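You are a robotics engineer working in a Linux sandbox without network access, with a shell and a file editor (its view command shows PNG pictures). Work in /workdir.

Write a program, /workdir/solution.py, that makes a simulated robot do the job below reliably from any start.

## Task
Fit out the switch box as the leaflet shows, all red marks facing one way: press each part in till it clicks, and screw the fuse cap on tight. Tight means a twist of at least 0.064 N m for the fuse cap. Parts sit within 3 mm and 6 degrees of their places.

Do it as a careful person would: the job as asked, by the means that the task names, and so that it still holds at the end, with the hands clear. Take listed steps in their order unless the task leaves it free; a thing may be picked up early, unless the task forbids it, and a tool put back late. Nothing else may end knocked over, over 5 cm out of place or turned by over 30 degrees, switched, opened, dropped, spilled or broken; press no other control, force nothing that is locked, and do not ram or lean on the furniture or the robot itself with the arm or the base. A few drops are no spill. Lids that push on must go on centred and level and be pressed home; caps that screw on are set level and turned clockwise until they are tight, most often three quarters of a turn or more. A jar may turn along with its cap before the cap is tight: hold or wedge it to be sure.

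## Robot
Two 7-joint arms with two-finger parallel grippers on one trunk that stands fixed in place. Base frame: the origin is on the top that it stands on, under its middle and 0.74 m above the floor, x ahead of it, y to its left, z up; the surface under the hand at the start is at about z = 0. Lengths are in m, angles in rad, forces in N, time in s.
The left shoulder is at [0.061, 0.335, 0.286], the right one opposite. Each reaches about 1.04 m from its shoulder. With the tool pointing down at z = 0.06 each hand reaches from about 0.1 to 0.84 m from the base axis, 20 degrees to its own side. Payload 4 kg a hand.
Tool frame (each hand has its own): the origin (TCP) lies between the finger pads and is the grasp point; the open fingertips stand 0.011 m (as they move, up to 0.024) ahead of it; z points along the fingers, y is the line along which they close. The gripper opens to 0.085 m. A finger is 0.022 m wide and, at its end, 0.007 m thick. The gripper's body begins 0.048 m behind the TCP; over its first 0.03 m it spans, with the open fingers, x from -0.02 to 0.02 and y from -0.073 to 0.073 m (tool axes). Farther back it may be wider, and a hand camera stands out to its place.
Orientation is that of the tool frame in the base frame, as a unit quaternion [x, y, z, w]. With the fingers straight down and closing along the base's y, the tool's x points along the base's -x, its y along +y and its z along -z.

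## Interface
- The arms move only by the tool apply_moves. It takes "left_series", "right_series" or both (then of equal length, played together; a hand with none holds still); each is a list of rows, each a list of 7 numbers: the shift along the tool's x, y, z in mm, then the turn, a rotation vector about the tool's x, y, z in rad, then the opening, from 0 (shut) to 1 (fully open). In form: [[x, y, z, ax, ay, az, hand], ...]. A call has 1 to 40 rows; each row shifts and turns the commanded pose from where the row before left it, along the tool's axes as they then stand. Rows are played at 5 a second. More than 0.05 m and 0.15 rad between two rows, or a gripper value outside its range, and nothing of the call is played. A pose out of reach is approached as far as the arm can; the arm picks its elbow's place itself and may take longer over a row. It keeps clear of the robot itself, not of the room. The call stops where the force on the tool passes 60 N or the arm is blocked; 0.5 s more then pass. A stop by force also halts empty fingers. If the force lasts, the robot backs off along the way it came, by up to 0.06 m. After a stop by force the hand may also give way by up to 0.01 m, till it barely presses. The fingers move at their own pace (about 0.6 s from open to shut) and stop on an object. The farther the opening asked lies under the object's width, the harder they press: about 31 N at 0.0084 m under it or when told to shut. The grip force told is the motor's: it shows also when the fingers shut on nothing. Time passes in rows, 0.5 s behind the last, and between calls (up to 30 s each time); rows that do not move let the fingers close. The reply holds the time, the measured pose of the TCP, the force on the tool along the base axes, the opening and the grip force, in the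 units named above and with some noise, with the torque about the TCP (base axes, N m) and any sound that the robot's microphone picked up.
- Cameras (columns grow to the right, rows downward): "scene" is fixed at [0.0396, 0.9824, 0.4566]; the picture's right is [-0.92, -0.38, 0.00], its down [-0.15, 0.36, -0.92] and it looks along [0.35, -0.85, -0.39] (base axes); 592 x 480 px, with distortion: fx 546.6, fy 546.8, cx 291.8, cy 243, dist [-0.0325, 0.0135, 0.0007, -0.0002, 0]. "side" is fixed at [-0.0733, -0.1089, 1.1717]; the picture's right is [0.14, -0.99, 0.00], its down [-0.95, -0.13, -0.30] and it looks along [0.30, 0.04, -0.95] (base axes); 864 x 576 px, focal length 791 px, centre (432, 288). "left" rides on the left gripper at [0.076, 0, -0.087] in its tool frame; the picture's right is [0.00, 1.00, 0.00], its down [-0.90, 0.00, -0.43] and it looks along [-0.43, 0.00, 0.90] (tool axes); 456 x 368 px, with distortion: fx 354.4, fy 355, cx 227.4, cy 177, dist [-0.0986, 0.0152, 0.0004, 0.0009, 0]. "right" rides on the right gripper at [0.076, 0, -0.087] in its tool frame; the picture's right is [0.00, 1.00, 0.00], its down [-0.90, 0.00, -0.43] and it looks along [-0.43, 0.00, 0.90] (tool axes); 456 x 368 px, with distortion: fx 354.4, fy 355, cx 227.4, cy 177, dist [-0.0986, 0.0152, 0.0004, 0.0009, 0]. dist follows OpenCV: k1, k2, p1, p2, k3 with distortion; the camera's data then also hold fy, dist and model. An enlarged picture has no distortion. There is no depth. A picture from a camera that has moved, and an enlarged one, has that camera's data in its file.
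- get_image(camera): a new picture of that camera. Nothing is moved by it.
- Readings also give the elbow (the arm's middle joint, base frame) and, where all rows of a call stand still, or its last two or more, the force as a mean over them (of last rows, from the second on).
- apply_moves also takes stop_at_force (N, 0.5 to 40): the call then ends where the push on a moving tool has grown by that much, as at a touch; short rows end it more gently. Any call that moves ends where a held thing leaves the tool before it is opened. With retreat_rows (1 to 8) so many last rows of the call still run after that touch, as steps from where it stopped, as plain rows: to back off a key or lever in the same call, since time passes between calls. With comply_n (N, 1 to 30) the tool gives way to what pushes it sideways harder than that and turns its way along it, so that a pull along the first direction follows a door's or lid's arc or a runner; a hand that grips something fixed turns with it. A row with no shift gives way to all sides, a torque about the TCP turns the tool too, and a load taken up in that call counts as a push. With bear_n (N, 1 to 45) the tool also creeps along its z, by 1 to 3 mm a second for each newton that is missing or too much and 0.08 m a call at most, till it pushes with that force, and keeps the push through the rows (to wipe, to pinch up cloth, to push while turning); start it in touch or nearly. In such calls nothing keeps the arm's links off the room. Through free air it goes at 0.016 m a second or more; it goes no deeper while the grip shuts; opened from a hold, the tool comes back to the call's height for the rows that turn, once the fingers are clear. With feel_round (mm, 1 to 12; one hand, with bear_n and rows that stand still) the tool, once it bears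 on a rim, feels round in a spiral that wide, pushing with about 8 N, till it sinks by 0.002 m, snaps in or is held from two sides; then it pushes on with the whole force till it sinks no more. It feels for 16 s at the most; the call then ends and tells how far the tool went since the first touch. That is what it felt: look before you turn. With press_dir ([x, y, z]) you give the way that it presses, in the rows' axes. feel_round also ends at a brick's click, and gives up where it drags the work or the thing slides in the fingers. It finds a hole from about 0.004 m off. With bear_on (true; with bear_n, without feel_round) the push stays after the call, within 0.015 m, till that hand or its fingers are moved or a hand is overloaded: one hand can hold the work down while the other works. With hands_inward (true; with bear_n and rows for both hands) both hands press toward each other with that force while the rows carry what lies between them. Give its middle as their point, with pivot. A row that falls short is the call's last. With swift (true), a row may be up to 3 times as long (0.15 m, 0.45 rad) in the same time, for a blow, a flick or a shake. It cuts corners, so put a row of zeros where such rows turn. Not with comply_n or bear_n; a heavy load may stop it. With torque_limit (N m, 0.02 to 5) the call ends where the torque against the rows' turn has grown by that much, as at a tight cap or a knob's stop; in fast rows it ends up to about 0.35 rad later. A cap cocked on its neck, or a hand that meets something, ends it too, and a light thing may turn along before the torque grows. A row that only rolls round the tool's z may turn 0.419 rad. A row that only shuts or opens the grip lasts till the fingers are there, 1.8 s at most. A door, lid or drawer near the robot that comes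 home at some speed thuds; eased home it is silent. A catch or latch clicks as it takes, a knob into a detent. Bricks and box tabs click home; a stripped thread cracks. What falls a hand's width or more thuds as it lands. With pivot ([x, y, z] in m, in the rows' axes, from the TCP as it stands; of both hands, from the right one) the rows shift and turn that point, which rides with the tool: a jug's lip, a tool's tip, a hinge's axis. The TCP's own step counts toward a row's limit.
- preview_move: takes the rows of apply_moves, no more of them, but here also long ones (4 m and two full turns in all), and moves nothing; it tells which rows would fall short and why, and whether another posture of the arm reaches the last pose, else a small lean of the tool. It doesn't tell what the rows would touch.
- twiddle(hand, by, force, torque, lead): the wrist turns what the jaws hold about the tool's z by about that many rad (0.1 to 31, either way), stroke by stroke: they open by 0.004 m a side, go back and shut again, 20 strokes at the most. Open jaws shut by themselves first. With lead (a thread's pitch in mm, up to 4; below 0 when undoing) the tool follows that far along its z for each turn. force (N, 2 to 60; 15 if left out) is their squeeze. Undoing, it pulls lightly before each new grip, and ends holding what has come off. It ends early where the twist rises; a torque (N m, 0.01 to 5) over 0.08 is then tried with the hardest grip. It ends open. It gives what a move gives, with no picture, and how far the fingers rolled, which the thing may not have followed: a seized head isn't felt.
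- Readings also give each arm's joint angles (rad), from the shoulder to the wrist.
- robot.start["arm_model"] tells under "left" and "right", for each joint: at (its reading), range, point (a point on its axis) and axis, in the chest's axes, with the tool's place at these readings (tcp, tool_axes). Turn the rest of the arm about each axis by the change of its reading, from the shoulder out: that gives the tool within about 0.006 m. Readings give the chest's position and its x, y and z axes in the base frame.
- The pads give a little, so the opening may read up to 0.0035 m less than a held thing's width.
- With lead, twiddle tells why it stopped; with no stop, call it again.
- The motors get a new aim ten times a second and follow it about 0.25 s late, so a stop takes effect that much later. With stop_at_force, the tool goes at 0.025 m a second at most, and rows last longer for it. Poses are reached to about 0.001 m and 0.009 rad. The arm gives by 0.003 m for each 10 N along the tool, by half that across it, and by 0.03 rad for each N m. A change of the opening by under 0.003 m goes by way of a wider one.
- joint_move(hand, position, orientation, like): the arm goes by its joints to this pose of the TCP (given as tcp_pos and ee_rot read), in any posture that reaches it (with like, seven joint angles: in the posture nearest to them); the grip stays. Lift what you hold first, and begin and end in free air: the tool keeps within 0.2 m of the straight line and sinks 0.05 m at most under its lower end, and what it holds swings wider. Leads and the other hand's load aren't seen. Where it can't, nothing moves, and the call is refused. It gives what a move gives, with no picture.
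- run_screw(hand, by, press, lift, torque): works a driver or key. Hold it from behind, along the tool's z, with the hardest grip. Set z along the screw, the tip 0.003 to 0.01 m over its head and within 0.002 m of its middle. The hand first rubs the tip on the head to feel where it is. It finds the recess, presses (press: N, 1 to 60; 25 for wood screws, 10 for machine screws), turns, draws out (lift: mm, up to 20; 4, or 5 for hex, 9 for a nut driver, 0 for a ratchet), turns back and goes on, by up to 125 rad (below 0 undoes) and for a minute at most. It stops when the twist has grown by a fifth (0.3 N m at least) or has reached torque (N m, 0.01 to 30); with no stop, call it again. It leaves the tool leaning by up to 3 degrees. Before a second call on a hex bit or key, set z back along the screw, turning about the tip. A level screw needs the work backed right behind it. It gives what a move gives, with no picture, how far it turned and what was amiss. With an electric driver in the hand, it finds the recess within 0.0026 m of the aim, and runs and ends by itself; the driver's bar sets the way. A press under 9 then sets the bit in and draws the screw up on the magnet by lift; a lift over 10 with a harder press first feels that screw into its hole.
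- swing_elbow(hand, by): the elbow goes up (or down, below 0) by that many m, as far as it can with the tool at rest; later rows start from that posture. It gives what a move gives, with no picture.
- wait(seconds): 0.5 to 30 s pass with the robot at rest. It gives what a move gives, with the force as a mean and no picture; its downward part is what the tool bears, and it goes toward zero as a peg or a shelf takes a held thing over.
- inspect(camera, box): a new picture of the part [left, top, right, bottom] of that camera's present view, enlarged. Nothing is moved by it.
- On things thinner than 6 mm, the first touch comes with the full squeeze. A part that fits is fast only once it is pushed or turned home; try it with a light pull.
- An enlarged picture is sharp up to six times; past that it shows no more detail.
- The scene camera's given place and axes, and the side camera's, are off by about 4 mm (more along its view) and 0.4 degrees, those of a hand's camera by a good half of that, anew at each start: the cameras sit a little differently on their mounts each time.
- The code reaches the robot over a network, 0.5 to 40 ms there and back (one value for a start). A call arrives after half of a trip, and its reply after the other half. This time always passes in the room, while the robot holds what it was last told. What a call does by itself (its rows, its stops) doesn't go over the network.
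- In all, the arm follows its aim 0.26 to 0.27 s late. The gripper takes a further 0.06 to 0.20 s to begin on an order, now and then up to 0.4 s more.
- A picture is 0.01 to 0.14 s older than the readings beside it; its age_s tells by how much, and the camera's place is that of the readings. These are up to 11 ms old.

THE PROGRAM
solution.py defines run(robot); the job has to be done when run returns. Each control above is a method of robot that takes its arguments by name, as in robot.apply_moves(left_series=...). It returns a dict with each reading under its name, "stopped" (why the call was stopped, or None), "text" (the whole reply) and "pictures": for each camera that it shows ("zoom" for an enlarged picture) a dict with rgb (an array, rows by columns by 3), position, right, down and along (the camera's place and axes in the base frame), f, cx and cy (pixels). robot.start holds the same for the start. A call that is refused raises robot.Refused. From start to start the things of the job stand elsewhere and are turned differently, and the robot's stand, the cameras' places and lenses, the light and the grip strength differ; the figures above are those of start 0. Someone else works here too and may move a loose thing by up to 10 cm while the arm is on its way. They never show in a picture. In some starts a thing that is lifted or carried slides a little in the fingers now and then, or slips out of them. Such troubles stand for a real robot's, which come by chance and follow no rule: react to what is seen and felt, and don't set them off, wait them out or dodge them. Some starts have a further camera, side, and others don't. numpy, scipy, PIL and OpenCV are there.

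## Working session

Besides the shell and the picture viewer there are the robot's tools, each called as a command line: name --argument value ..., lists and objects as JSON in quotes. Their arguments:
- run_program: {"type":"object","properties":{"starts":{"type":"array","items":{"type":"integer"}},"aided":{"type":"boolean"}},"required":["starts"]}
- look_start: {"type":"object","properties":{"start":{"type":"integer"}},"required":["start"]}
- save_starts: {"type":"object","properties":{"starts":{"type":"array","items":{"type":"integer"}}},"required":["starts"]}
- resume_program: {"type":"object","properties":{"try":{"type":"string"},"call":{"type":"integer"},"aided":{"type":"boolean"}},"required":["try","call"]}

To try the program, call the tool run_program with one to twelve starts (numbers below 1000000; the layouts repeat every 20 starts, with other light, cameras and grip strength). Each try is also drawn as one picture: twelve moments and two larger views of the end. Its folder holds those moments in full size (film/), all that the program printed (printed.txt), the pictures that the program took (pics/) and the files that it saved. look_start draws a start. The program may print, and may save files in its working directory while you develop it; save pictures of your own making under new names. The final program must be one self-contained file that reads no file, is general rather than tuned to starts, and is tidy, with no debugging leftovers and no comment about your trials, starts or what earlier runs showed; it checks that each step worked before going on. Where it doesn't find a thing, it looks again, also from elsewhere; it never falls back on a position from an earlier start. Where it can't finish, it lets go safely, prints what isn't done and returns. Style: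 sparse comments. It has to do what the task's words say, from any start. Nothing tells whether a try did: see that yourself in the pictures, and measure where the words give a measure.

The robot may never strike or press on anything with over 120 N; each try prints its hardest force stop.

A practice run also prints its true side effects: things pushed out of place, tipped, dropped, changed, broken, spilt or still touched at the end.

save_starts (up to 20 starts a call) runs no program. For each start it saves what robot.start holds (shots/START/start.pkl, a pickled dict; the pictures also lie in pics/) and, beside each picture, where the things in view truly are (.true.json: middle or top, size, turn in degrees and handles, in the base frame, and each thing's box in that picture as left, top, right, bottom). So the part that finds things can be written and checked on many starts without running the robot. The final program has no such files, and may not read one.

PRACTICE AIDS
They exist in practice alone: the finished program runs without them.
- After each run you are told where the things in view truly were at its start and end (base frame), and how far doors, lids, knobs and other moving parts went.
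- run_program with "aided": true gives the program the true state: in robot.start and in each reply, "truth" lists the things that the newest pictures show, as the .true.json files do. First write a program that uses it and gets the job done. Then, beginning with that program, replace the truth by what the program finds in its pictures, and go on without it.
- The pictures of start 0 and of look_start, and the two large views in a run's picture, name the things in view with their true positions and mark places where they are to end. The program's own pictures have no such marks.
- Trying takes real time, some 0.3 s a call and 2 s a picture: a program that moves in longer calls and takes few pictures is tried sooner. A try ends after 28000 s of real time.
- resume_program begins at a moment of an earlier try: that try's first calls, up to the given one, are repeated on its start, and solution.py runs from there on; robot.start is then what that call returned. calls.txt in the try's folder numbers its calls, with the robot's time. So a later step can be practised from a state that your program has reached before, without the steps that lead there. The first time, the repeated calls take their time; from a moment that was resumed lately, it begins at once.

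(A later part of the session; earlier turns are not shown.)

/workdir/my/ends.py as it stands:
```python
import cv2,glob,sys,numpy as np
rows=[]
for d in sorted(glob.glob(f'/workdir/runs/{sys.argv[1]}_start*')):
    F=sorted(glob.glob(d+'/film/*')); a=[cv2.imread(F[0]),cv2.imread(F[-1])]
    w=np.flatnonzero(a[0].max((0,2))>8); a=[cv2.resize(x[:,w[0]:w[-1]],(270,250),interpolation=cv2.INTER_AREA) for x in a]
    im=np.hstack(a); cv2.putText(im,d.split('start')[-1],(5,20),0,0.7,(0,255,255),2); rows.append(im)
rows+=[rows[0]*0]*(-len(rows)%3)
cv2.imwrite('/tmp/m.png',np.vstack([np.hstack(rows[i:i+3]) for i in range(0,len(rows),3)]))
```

run_program --starts '[172,173,174,176,177,179,180,182,191,238]'

```text
start 172: the program ran to its end; ended at 788 s after 460 calls; force stops 0; side effects: none; picture: runs/045_start172/film.png
truly, at the start (base frame, m): cartridge fuse middle [0.276, -0.335, 0.02], turned -90.0 degrees; switch box middle [0.411, 0.059, 0.021], turned -95.0 degrees; pilot lamp module middle [0.501, 0.415, 0.021], turned 127.0 degrees; narrow switch module middle [0.377, 0.573, 0.017], turned 73.0 degrees; three-pin socket module middle [0.569, 0.328, 0.015], turned 90.0 degrees; fan regulator module middle [0.416, 0.399, 0.025], turned -149.0 degrees; fuse holder module middle [0.392, 0.219, 0.022], turned -164.0 degrees; narrow switch module middle [0.309, 0.319, 0.021], turned -53.0 degrees; two-pin socket module middle [0.252, 0.118, 0.015], turned 80.0 degrees; wide switch module middle [0.282, 0.385, 0.021], turned 19.0 degrees; trim frame middle [0.386, -0.23, 0.016], turned -90.0 degrees; trim frame middle [0.471, -0.23, 0.016], turned -90.0 degrees; regulator knob middle [0.278, -0.457, 0.009], turned -34.0 degrees; fuse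 cap middle [0.319, -0.23, 0.014], turned 170.0 degrees; three-pin adaptor middle [0.089, -0.227, 0.024], turned -94.0 degrees; plug-in night lamp middle [0.23, 0.047, 0.031], turned -92.0 degrees
truly, at the end (base frame, m): switch box middle [0.411, 0.059, 0.021], turned -95.0 degrees; pilot lamp module middle [0.451, 0.118, 0.042], turned 84.0 degrees; narrow switch module middle [0.448, 0.093, 0.041], turned -96.0 degrees; three-pin socket module middle [0.444, 0.056, 0.039], turned -96.0 degrees; fan regulator module middle [0.44, 0.006, 0.045], turned -96.0 degrees; fuse holder module middle [0.367, 0.126, 0.042], turned -95.0 degrees; narrow switch module middle [0.365, 0.101, 0.041], turned -96.0 degrees; two-pin socket module middle [0.361, 0.064, 0.039], turned 84.0 degrees; wide switch module middle [0.356, 0.014, 0.041], turned -96.0 degrees; trim frame middle [0.444, 0.056, 0.047], turned -96.0 degrees; trim frame middle [0.361, 0.064, 0.047], turned -96.0 degrees; regulator knob middle [0.44, 0.006, 0.063], turned -96.0 degrees; fuse cap middle [0.367, 0.126, 0.064], turned -139.0 degrees; three-pin adaptor middle [0.444, 0.056, 0.062], turned -96.0 degrees; plug-in night lamp middle [0.361, 0.064, 0.07], turned -96.0 degrees; blue parts tray middle [0.371, -0.27, 0.012], turned -90.0 degrees
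The switch box is fitted out.

start 173: the program ran to its end; ended at 891 s after 495 calls; force stops 0; side effects: none; picture: runs/045_start173/film.png
truly, at the start (base frame, m): cartridge fuse middle [0.276, -0.335, 0.02], turned -90.0 degrees; switch box middle [0.326, 0.036, 0.021], turned 25.0 degrees; pilot lamp module middle [0.378, 0.342, 0.021], turned 10.0 degrees; narrow switch module middle [0.27, 0.271, 0.021], turned -81.0 degrees; three-pin socket module middle [0.502, 0.351, 0.019], turned -92.0 degrees; fan regulator module middle [0.463, 0.445, 0.025], turned -65.0 degrees; fuse holder module middle [0.398, 0.278, 0.022], turned 19.0 degrees; narrow switch module middle [0.143, 0.43, 0.017], turned -39.0 degrees; two-pin socket module middle [0.277, 0.364, 0.019], turned -156.0 degrees; wide switch module middle [0.384, 0.214, 0.021], turned -88.0 degrees; trim frame middle [0.386, -0.23, 0.016], turned -90.0 degrees; trim frame middle [0.471, -0.23, 0.016], turned -90.0 degrees; regulator knob middle [0.585, -0.239, 0.009], turned -115.0 degrees; fuse cap middle [0.281, -0.468, 0.01], turned 33.0 degrees; three-pin adaptor middle [0.213, -0.394, 0.026], turned 98.0 degrees; plug-in night lamp middle [0.49, -0.103, 0.031], turned 175.0 degrees
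truly, at the end (base frame, m): cartridge fuse middle [0.29, -0.035, 0.052], turned 144.0 degrees; switch box middle [0.325, 0.037, 0.021], turned 25.0 degrees; pilot lamp module middle [0.254, 0.041, 0.041], turned 25.0 degrees; narrow switch module middle [0.277, 0.052, 0.041], turned 25.0 degrees; three-pin socket module middle [0.311, 0.068, 0.039], turned 25.0 degrees; fan regulator module middle [0.357, 0.089, 0.045], turned 24.0 degrees; fuse holder module middle [0.29, -0.035, 0.042], turned 25.0 degrees; narrow switch module middle [0.312, -0.025, 0.042], turned 24.0 degrees; two-pin socket module middle [0.346, -0.009, 0.039], turned -155.0 degrees; wide switch module middle [0.392, 0.012, 0.041], turned 25.0 degrees; trim frame middle [0.311, 0.068, 0.047], turned 25.0 degrees; trim frame middle [0.346, -0.009, 0.047], turned 25.0 degrees; regulator knob middle [0.357, 0.089, 0.063], turned 25.0 degrees; fuse cap middle [0.289, -0.035, 0.064], turned 97.0 degrees; three-pin adaptor middle [0.311, 0.068, 0.062], turned 25.0 degrees; plug-in night lamp middle [0.347, -0.009, 0.069], turned 25.0 degrees
The switch box is fitted out.

start 174: the program ran to its end; ended at 800 s after 477 calls; force stops 0; side effects: none; picture: runs/045_start174/film.png
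truly, at the start (base frame, m): cartridge fuse middle [0.255, -0.32, 0.02], turned -88.0 degrees; switch box middle [0.399, 0.047, 0.021], turned -91.0 degrees; pilot lamp module middle [0.179, 0.079, 0.017], turned -169.0 degrees; narrow switch module middle [0.487, 0.459, 0.021], turned 162.0 degrees; three-pin socket module middle [0.472, 0.373, 0.019], turned -48.0 degrees; fan regulator module middle [0.373, 0.264, 0.025], turned -10.0 degrees; fuse holder module middle [0.278, 0.132, 0.018], turned 165.0 degrees; narrow switch module middle [0.116, 0.118, 0.017], turned -114.0 degrees; two-pin socket module middle [0.451, 0.267, 0.019], turned 108.0 degrees; wide switch module middle [0.265, 0.329, 0.021], turned 159.0 degrees; trim frame middle [0.361, -0.211, 0.016], turned -88.0 degrees; trim frame middle [0.446, -0.208, 0.016], turned -88.0 degrees; regulator knob middle [0.53, -0.472, 0.009], turned -154.0 degrees; fuse cap middle [0.21, -0.349, 0.014], turned -94.0 degrees; three-pin adaptor middle [0.17, -0.193, 0.024], turned 14.0 degrees; plug-in night lamp middle [0.234, -0.086, 0.031], turned 155.0 degrees
truly, at the end (base frame, m): cartridge fuse middle [0.351, 0.11, 0.052], turned -62.0 degrees; switch box middle [0.399, 0.047, 0.021], turned -91.0 degrees; pilot lamp module middle [0.435, 0.108, 0.041], turned 89.0 degrees; narrow switch module middle [0.351, 0.085, 0.042], turned -91.0 degrees; three-pin socket module middle [0.433, 0.046, 0.039], turned -92.0 degrees; fan regulator module middle [0.432, -0.004, 0.045], turned -92.0 degrees; fuse holder module middle [0.351, 0.11, 0.042], turned 89.0 degrees; narrow switch module middle [0.435, 0.083, 0.041], turned -91.0 degrees; two-pin socket module middle [0.349, 0.048, 0.039], turned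 89.0 degrees; wide switch module middle [0.348, -0.002, 0.041], turned -91.0 degrees; trim frame middle [0.433, 0.046, 0.047], turned -91.0 degrees; trim frame middle [0.349, 0.048, 0.047], turned -91.0 degrees; regulator knob middle [0.432, -0.004, 0.063], turned -91.0 degrees; fuse cap middle [0.351, 0.11, 0.064], turned -77.0 degrees; three-pin adaptor middle [0.433, 0.046, 0.062], turned -92.0 degrees; plug-in night lamp middle [0.349, 0.047, 0.069], turned -91.0 degrees
The switch box is fitted out.

start 176: the program ran to its end; ended at 822 s after 484 calls; force stops 0; side effects: none; picture: runs/045_start176/film.png
truly, at the start (base frame, m): switch box middle [0.366, 0.037, 0.021], turned 150.0 degrees; pilot lamp module middle [0.441, 0.247, 0.021], turned 51.0 degrees; narrow switch module middle [0.141, 0.302, 0.017], turned -98.0 degrees; three-pin socket module middle [0.493, 0.336, 0.019], turned -65.0 degrees; fan regulator module middle [0.358, 0.463, 0.025], turned 178.0 degrees; fuse holder module middle [0.499, 0.433, 0.022], turned 75.0 degrees; narrow switch module middle [0.345, 0.399, 0.021], turned 175.0 degrees; two-pin socket module middle [0.335, 0.56, 0.015], turned 37.0 degrees; wide switch module middle [0.318, 0.309, 0.021], turned 89.0 degrees; trim frame middle [0.386, -0.23, 0.016], turned -90.0 degrees; trim frame middle [0.471, -0.23, 0.016], turned -90.0 degrees; regulator knob middle [0.594, -0.47, 0.009], turned 117.0 degrees; fuse cap middle [0.314, -0.258, 0.014], turned 1.0 degrees; three-pin adaptor middle [0.476, -0.371, 0.028], turned -131.0 degrees; plug-in night lamp middle [0.476, -0.505, 0.031], turned -155.0 degrees; switch box leaflet middle [0.626, 0.035, 0.133], turned -90.0 degrees
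truly, at the end (base frame, m): switch box middle [0.366, 0.037, 0.021], turned 150.0 degrees; pilot lamp module middle [0.403, -0.023, 0.041], turned -30.0 degrees; narrow switch module middle [0.424, 0.062, 0.042], turned 150.0 degrees; three-pin socket module middle [0.349, 0.008, 0.039], turned 150.0 degrees; fan regulator module middle [0.306, 0.033, 0.045], turned 151.0 degrees; fuse holder module middle [0.445, 0.049, 0.042], turned -30.0 degrees; narrow switch module middle [0.382, -0.011, 0.042], turned 150.0 degrees; two-pin socket module middle [0.391, 0.081, 0.039], turned -30.0 degrees; wide switch module middle [0.348, 0.106, 0.041], turned 151.0 degrees; trim frame middle [0.349, 0.008, 0.047], turned -30.0 degrees; trim frame middle [0.391, 0.081, 0.047], turned -30.0 degrees; regulator knob middle [0.306, 0.033, 0.063], turned 151.0 degrees; fuse cap middle [0.445, 0.049, 0.064], turned 32.0 degrees; three-pin adaptor middle [0.349, 0.008, 0.062], turned 150.0 degrees; plug-in night lamp middle [0.392, 0.081, 0.069], turned 150.0 degrees; blue parts tray middle [0.371, -0.269, 0.012], turned -90.0 degrees
The switch box is fitted out.

start 177: the program ran to its end; ended at 930 s after 528 calls; force stops 0; side effects: none; picture: runs/045_start177/film.png
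truly, at the start (base frame, m): cartridge fuse middle [0.258, -0.387, 0.02], turned -88.0 degrees; switch box middle [0.41, 0.023, 0.021], turned -86.0 degrees; pilot lamp module middle [0.395, 0.336, 0.021], turned -93.0 degrees; narrow switch module middle [0.337, 0.366, 0.021], turned -176.0 degrees; three-pin socket module middle [0.181, 0.149, 0.015], turned -5.0 degrees; fan regulator module middle [0.582, 0.345, 0.021], turned -21.0 degrees; fuse holder module middle [0.386, 0.269, 0.022], turned 21.0 degrees; narrow switch module middle [0.257, 0.256, 0.021], turned 146.0 degrees; two-pin socket module middle [0.451, 0.432, 0.019], turned 76.0 degrees; wide switch module middle [0.204, 0.052, 0.017], turned -166.0 degrees; trim frame middle [0.363, -0.277, 0.016], turned -88.0 degrees; trim frame middle [0.448, -0.273, 0.016], turned -88.0 degrees; regulator knob middle [0.253, -0.429, 0.013], turned -93.0 degrees; fuse cap middle [0.405, -0.444, 0.014], turned -70.0 degrees; three-pin adaptor middle [0.254, -0.08, 0.024], turned -23.0 degrees; plug-in night lamp middle [0.352, -0.437, 0.021], turned -56.0 degrees
truly, at the end (base frame, m): cartridge fuse middle [0.356, 0.082, 0.052], turned -27.0 degrees; switch box middle [0.41, 0.023, 0.021], turned -86.0 degrees; pilot lamp module middle [0.44, 0.088, 0.041], turned -87.0 degrees; narrow switch module middle [0.358, 0.057, 0.041], turned -87.0 degrees; three-pin socket module middle [0.444, 0.026, 0.039], turned -86.0 degrees; fan regulator module middle [0.448, -0.024, 0.045], turned -87.0 degrees; fuse holder module middle [0.356, 0.082, 0.042], turned -86.0 degrees; narrow switch module middle [0.441, 0.063, 0.042], turned -87.0 degrees; two-pin socket module middle [0.36, 0.02, 0.039], turned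 -86.0 degrees; wide switch module middle [0.364, -0.03, 0.041], turned -87.0 degrees; trim frame middle [0.444, 0.026, 0.047], turned -87.0 degrees; trim frame middle [0.36, 0.02, 0.047], turned -86.0 degrees; regulator knob middle [0.448, -0.024, 0.063], turned -85.0 degrees; fuse cap middle [0.355, 0.082, 0.064], turned 59.0 degrees; three-pin adaptor middle [0.444, 0.025, 0.063], turned -86.0 degrees; plug-in night lamp middle [0.36, 0.02, 0.069], turned 94.0 degrees
The switch box is fitted out.

start 179: the program ran to its end; ended at 1064 s after 591 calls; force stops 0; side effects: none; picture: runs/045_start179/film.png
truly, at the start (base frame, m): cartridge fuse middle [0.276, -0.335, 0.02], turned -90.0 degrees; switch box middle [0.407, 0.025, 0.021], turned -95.0 degrees; pilot lamp module middle [0.335, 0.361, 0.021], turned -26.0 degrees; narrow switch module middle [0.318, 0.435, 0.021], turned -54.0 degrees; three-pin socket module middle [0.236, 0.1, 0.015], turned -77.0 degrees; fan regulator module middle [0.423, 0.42, 0.025], turned 112.0 degrees; fuse holder module middle [0.556, 0.345, 0.018], turned -123.0 degrees; narrow switch module middle [0.225, 0.358, 0.021], turned -177.0 degrees; two-pin socket module middle [0.452, 0.254, 0.019], turned -179.0 degrees; wide switch module middle [0.295, 0.23, 0.021], turned -28.0 degrees; trim frame middle [0.386, -0.23, 0.016], turned -90.0 degrees; trim frame middle [0.471, -0.23, 0.016], turned -90.0 degrees; regulator knob middle [0.137, -0.242, 0.009], turned 36.0 degrees; fuse cap middle [0.258, -0.408, 0.014], turned 124.0 degrees; three-pin adaptor middle [0.257, 0.011, 0.024], turned -41.0 degrees; plug-in night lamp middle [0.176, -0.072, 0.031], turned 135.0 degrees
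truly, at the end (base frame, m): cartridge fuse middle [0.364, 0.092, 0.052], turned 144.0 degrees; switch box middle [0.408, 0.025, 0.021], turned -95.0 degrees; pilot lamp module middle [0.448, 0.084, 0.041], turned -96.0 degrees; narrow switch module middle [0.445, 0.059, 0.042], turned -96.0 degrees; three-pin socket module middle [0.441, 0.022, 0.039], turned -96.0 degrees; fan regulator module middle [0.437, -0.028, 0.045], turned -96.0 degrees; fuse holder module middle [0.364, 0.092, 0.042], turned -95.0 degrees; narrow switch module middle [0.362, 0.067, 0.041], turned -96.0 degrees; two-pin socket module middle [0.358, 0.029, 0.039], turned 84.0 degrees; wide switch module middle [0.353, -0.02, 0.041], turned -96.0 degrees; trim frame middle [0.441, 0.022, 0.047], turned -95.0 degrees; trim frame middle [0.358, 0.029, 0.047], turned -96.0 degrees; regulator knob middle [0.437, -0.028, 0.063], turned -95.0 degrees; fuse cap middle [0.364, 0.092, 0.064], turned -158.0 degrees; three-pin adaptor middle [0.441, 0.022, 0.063], turned -96.0 degrees; plug-in night lamp middle [0.358, 0.029, 0.069], turned 84.0 degrees
The switch box is fitted out.

start 180: the program ran to its end; ended at 880 s after 490 calls; force stops 0; side effects: none; picture: runs/045_start180/film.png
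truly, at the start (base frame, m): switch box middle [0.361, -0.03, 0.021], turned -92.0 degrees; pilot lamp module middle [0.623, 0.242, 0.017], turned 92.0 degrees; narrow switch module middle [0.43, 0.408, 0.021], turned 12.0 degrees; three-pin socket module middle [0.4, 0.334, 0.019], turned 92.0 degrees; fan regulator module middle [0.306, 0.366, 0.025], turned -153.0 degrees; fuse holder module middle [0.491, 0.362, 0.022], turned -151.0 degrees; narrow switch module middle [0.257, 0.23, 0.021], turned -179.0 degrees; two-pin socket module middle [0.307, 0.522, 0.015], turned -49.0 degrees; wide switch module middle [0.196, -0.036, 0.017], turned -30.0 degrees; trim frame middle [0.38, -0.271, 0.016], turned -89.0 degrees; trim frame middle [0.465, -0.27, 0.016], turned -89.0 degrees; regulator knob middle [0.425, -0.543, 0.009], turned 38.0 degrees; fuse cap middle [0.298, -0.438, 0.014], turned -72.0 degrees; three-pin adaptor middle [0.153, 0.09, 0.024], turned -30.0 degrees; plug-in night lamp middle [0.224, -0.288, 0.026], turned -93.0 degrees; blue parts tray middle [0.366, -0.311, 0.012], turned -89.0 degrees
truly, at the end (base frame, m): switch box middle [0.361, -0.03, 0.021], turned -92.0 degrees; pilot lamp module middle [0.397, 0.031, 0.041], turned -92.0 degrees; narrow switch module middle [0.396, 0.006, 0.041], turned -92.0 degrees; three-pin socket module middle [0.395, -0.031, 0.039], turned -92.0 degrees; fan regulator module middle [0.393, -0.081, 0.045], turned -92.0 degrees; fuse holder module middle [0.313, 0.034, 0.042], turned 88.0 degrees; narrow switch module middle [0.312, 0.009, 0.041], turned -92.0 degrees; two-pin socket module middle [0.311, -0.029, 0.039], turned -92.0 degrees; wide switch module middle [0.309, -0.079, 0.041],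 turned -92.0 degrees; trim frame middle [0.395, -0.031, 0.047], turned -92.0 degrees; trim frame middle [0.311, -0.029, 0.047], turned -92.0 degrees; regulator knob middle [0.393, -0.081, 0.063], turned -92.0 degrees; fuse cap middle [0.313, 0.034, 0.065], turned 55.0 degrees; three-pin adaptor middle [0.395, -0.031, 0.063], turned -92.0 degrees; plug-in night lamp middle [0.311, -0.028, 0.07], turned 88.0 degrees; blue parts tray middle [0.363, 0.285, 0.008], turned -91.0 degrees
The switch box is fitted out.

start 182: the program ran to its end; ended at 911 s after 523 calls; force stops 0; side effects: none; picture: runs/045_start182/film.png
truly, at the start (base frame, m): cartridge fuse middle [0.226, -0.385, 0.02], turned -90.0 degrees; switch box middle [0.303, 0.016, 0.021], turned -177.0 degrees; pilot lamp module middle [0.365, 0.483, 0.017], turned 113.0 degrees; narrow switch module middle [0.226, 0.38, 0.021], turned -110.0 degrees; three-pin socket module middle [0.4, 0.402, 0.019], turned 8.0 degrees; fan regulator module middle [0.419, 0.212, 0.025], turned 37.0 degrees; fuse holder module middle [0.276, 0.167, 0.022], turned 137.0 degrees; narrow switch module middle [0.04, 0.239, 0.017], turned -35.0 degrees; two-pin socket module middle [0.017, 0.118, 0.015], turned 113.0 degrees; wide switch module middle [0.405, 0.303, 0.021], turned 81.0 degrees; trim frame middle [0.336, -0.28, 0.016], turned -90.0 degrees; trim frame middle [0.421, -0.28, 0.016], turned -90.0 degrees; regulator knob middle [0.518, -0.427, 0.009], turned 84.0 degrees; fuse cap middle [0.286, -0.447, 0.014], turned 175.0 degrees; three-pin adaptor middle [0.153, -0.018, 0.024], turned -179.0 degrees; plug-in night lamp middle [0.248, -0.543, 0.031], turned -38.0 degrees
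truly, at the end (base frame, m): switch box middle [0.303, 0.015, 0.021], turned -177.0 degrees; pilot lamp module middle [0.368, -0.016, 0.041], turned 3.0 degrees; narrow switch module middle [0.343, -0.017, 0.041], turned -177.0 degrees; three-pin socket module middle [0.305, -0.019, 0.039], turned -177.0 degrees; fan regulator module middle [0.255, -0.021, 0.045], turned -176.0 degrees; fuse holder module middle [0.363, 0.068, 0.042], turned -177.0 degrees; narrow switch module middle [0.338, 0.067, 0.041], turned -177.0 degrees; two-pin socket module middle [0.301, 0.065, 0.039], turned 3.0 degrees; wide switch module middle [0.251, 0.063, 0.041], turned -177.0 degrees; trim frame middle [0.305, -0.019, 0.047], turned 3.0 degrees; trim frame middle [0.301, 0.065, 0.047], turned -177.0 degrees; regulator knob middle [0.255, -0.021, 0.063], turned -177.0 degrees; fuse cap middle [0.363, 0.068, 0.064], turned -37.0 degrees; three-pin adaptor middle [0.305, -0.019, 0.062], turned -177.0 degrees; plug-in night lamp middle [0.301, 0.065, 0.069], turned 3.0 degrees; blue parts tray middle [0.321, -0.32, 0.012], turned -90.0 degrees
Trying again: the narrow switch did not come up in the grip.
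Trying again: no clear way.
The switch box is fitted out.

start 191: the program ran to its end; ended at 1276 s after 719 calls; force stops 0; side effects: none; picture: runs/045_start191/film.png
truly, at the start (base frame, m): cartridge fuse middle [0.261, -0.47, 0.02], turned -87.0 degrees; switch box middle [0.403, -0.078, 0.021], turned -92.0 degrees; pilot lamp module middle [0.114, 0.194, 0.017], turned 84.0 degrees; narrow switch module middle [0.13, 0.261, 0.017], turned 106.0 degrees; three-pin socket module middle [0.45, 0.216, 0.019], turned 66.0 degrees; fan regulator module middle [0.247, 0.327, 0.025], turned 23.0 degrees; fuse holder module middle [0.422, 0.142, 0.022], turned 0.0 degrees; narrow switch module middle [0.13, 0.422, 0.017], turned 69.0 degrees; two-pin socket module middle [0.231, 0.026, 0.015], turned 140.0 degrees; wide switch module middle [0.275, 0.227, 0.021], turned 71.0 degrees; trim frame middle [0.365, -0.359, 0.016], turned -87.0 degrees; trim frame middle [0.45, -0.354, 0.016], turned -87.0 degrees; regulator knob middle [0.57, -0.552, 0.009], turned 49.0 degrees; fuse cap middle [0.289, -0.51, 0.014], turned -59.0 degrees; three-pin adaptor middle [0.47, -0.499, 0.028], turned -89.0 degrees; plug-in night lamp middle [0.235, -0.09, 0.031], turned 115.0 degrees
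truly, at the end (base frame, m): switch box middle [0.404, -0.078, 0.021], turned -92.0 degrees; pilot lamp module middle [0.44, -0.017, 0.041], turned -93.0 degrees; narrow switch module middle [0.439, -0.042, 0.041], turned -93.0 degrees; three-pin socket module middle [0.437, -0.079, 0.039], turned -93.0 degrees; fan regulator module middle [0.436, -0.129, 0.045], turned -93.0 degrees; fuse holder module middle [0.356, -0.014, 0.042], turned -92.0 degrees; narrow switch module middle [0.355, -0.039, 0.042], turned -92.0 degrees; two-pin socket module middle [0.354, -0.076, 0.039], turned 88.0 degrees; wide switch module middle [0.352, -0.126, 0.041], turned -92.0 degrees; trim frame middle [0.437, -0.079, 0.047], turned 88.0 degrees; trim frame middle [0.354, -0.076, 0.047], turned 88.0 degrees; regulator knob middle [0.436, -0.129, 0.063], turned -93.0 degrees; fuse cap middle [0.356, -0.014, 0.064], turned 21.0 degrees; three-pin adaptor middle [0.438, -0.079, 0.063], turned -93.0 degrees; plug-in night lamp middle [0.354, -0.076, 0.069], turned 88.0 degrees; blue parts tray middle [0.371, 0.24, 0.008], turned -90.0 degrees
The switch box is fitted out.

start 238: the program ran to its end; ended at 1235 s after 656 calls; force stops 0; side effects: none; picture: runs/045_start238/film.png
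truly, at the start (base frame, m): switch box middle [0.237, -0.251, 0.021], turned 5.0 degrees; pilot lamp module middle [0.217, -0.119, 0.017], turned -75.0 degrees; narrow switch module middle [0.209, 0.28, 0.012], turned -104.0 degrees; three-pin socket module middle [0.378, 0.083, 0.019], turned -51.0 degrees; fan regulator module middle [0.36, 0.185, 0.025], turned 99.0 degrees; fuse holder module middle [0.11, -0.096, 0.018], turned -15.0 degrees; narrow switch module middle [0.312, 0.275, 0.017], turned 25.0 degrees; two-pin socket module middle [0.134, 0.006, 0.015], turned 85.0 degrees; wide switch module middle [0.086, 0.166, 0.017], turned 87.0 degrees; trim frame middle [0.336, -0.48, 0.016], turned -90.0 degrees; trim frame middle [0.421, -0.48, 0.016], turned -90.0 degrees; regulator knob middle [0.276, -0.571, 0.013], turned 167.0 degrees; fuse cap middle [0.199, -0.629, 0.014], turned -34.0 degrees; three-pin adaptor middle [0.262, -0.504, 0.03], turned 157.0 degrees; plug-in night lamp middle [0.332, -0.751, 0.031], turned -172.0 degrees; switch box leaflet middle [0.576, -0.215, 0.133], turned -90.0 degrees
truly, at the end (base frame, m): switch box middle [0.247, -0.248, 0.021], turned 5.0 degrees; pilot lamp module middle [0.181, -0.219, 0.041], turned 4.0 degrees; narrow switch module middle [0.213, -0.301, 0.041], turned 5.0 degrees; three-pin socket module middle [0.244, -0.214, 0.039], turned 5.0 degrees; fan regulator module middle [0.294, -0.21, 0.045], turned 5.0 degrees; fuse holder module middle [0.188, -0.303, 0.042], turned 5.0 degrees; narrow switch module middle [0.206, -0.217, 0.041], turned 4.0 degrees; two-pin socket module middle [0.251, -0.297, 0.039], turned -175.0 degrees; wide switch module middle [0.301, -0.293, 0.041], turned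 5.0 degrees; trim frame middle [0.244, -0.214, 0.047], turned -175.0 degrees; trim frame middle [0.251, -0.297, 0.047], turned 5.0 degrees; regulator knob middle [0.294, -0.21, 0.063], turned 5.0 degrees; fuse cap middle [0.189, -0.303, 0.064], turned 24.0 degrees; three-pin adaptor middle [0.244, -0.214, 0.062], turned 5.0 degrees; plug-in night lamp middle [0.251, -0.297, 0.069], turned -175.0 degrees; blue parts tray middle [0.321, 0.09, 0.008], turned -90.0 degrees
Trying again: the three-pin socket slipped out of the fingers.
The switch box is fitted out.
```

```bash
cd /workdir; cmp solution.py my/sol_v15_plain.py && echo same; python3 my/ends.py 045; wc -l solution.py; grep -n "open(\|np.load\|pickle\|imread\|imwrite\|truth" solution.py | head -20; grep -n "#" solution.py | head -80
```

```text
same
2115 solution.py
15:# Mean and spread of log brightness, log red/blue and log green/magenta on faces that look up.
35:# The colours of the table and of the box's top, by which the cameras are balanced, first roughly and then finely.
38:# How much it counts that a light paint shows darker than it is, as in the hand's shadow.
467:# Paints of the small features that tell parts apart.
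680:# Extra room that the hands leave round things whose place is only roughly known.
888:# Balls that cover an arm: shares of foot, shoulder, elbow, wrist and TCP, and radius.
1027:# The robot refuses to bring its arms closer together than this.
1199:# Heights of the grip above the foot (mm) for fitting a part, the most that the tool may lean then (degrees), and other heights.
1204:# How far the fingertips reach past the point gripped, how far aside on the pads it lies (mm), and how little that is liked.
1207:# Parts with a rocker or pins, which are not gripped from foot to top.
1392:# Heights at which a fallen part may rest on the box and on the rack.
1394:# Heights at which ground must be seen free to count as bare: some parts stand on thin pins.
1650:            least = 0 if kind == 'fuse holder' else 0.1  # It is as dark as the empty slots.
1766:# The leaflet's steps: kind, place of its foot in the box's frame, and height of the foot where it first touches (mm).
1775:# Opening of the fingers, and height above the foot, at which the fingertips press a part home (mm).
1779:# Parts that would unlatch their module if they were pulled out again.
1782:# The room that turning the cap takes from an arm's axis, and the width of the box's bar between its two rows of slots.
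```

View /tmp/m.png

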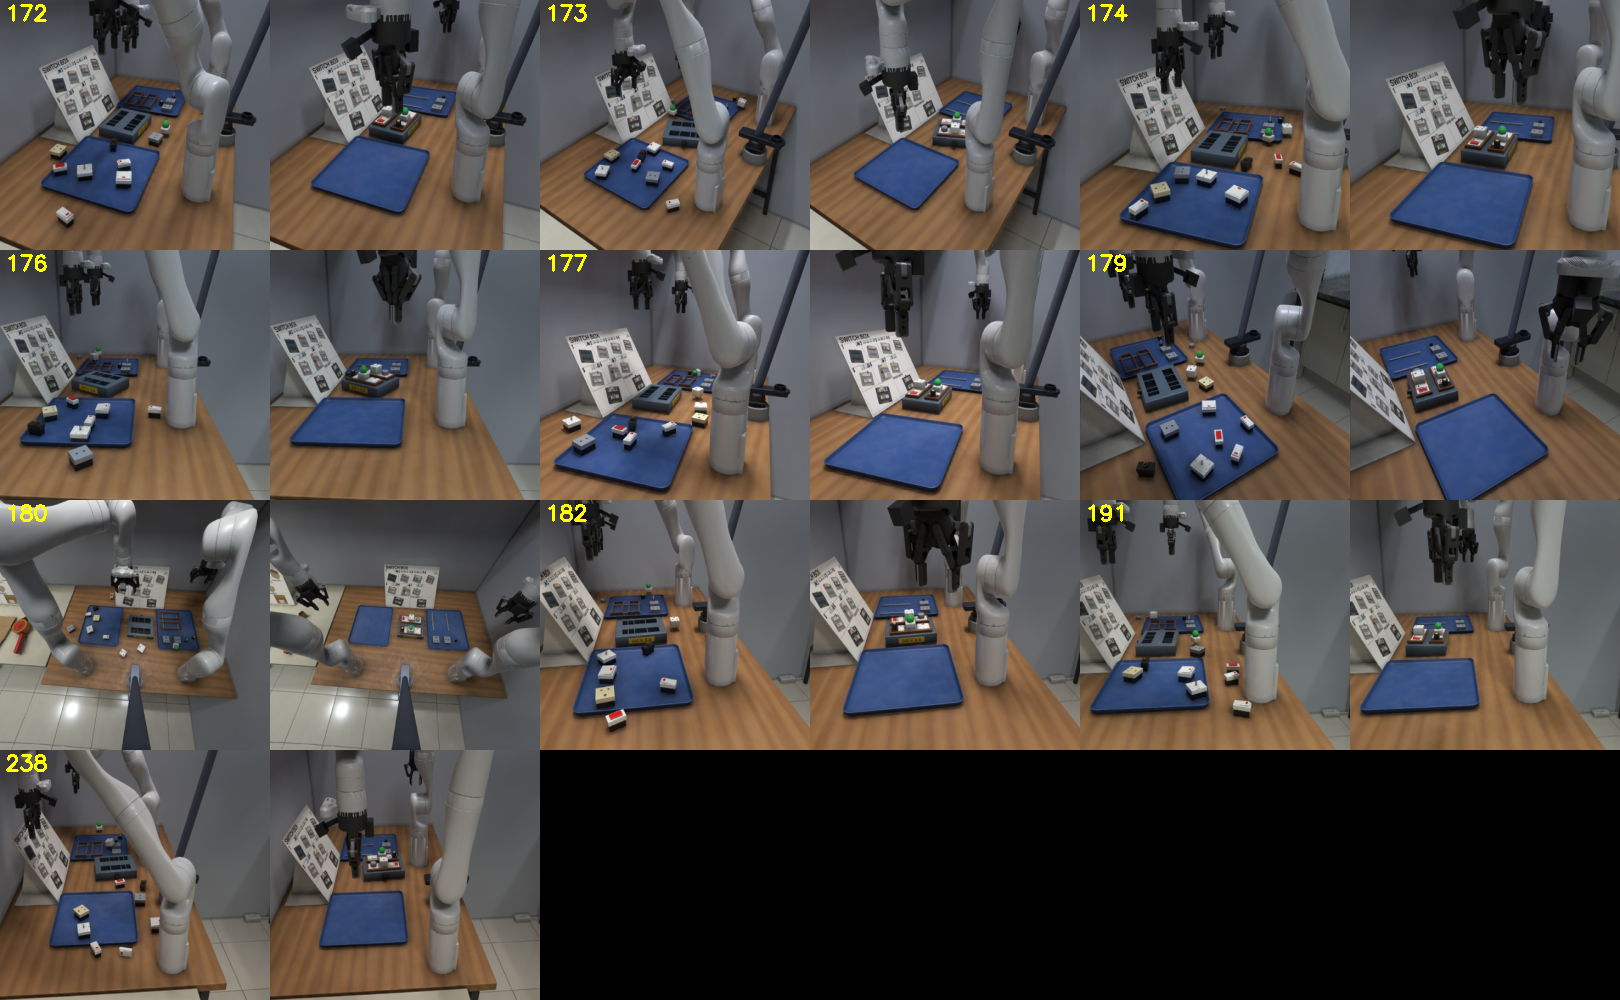

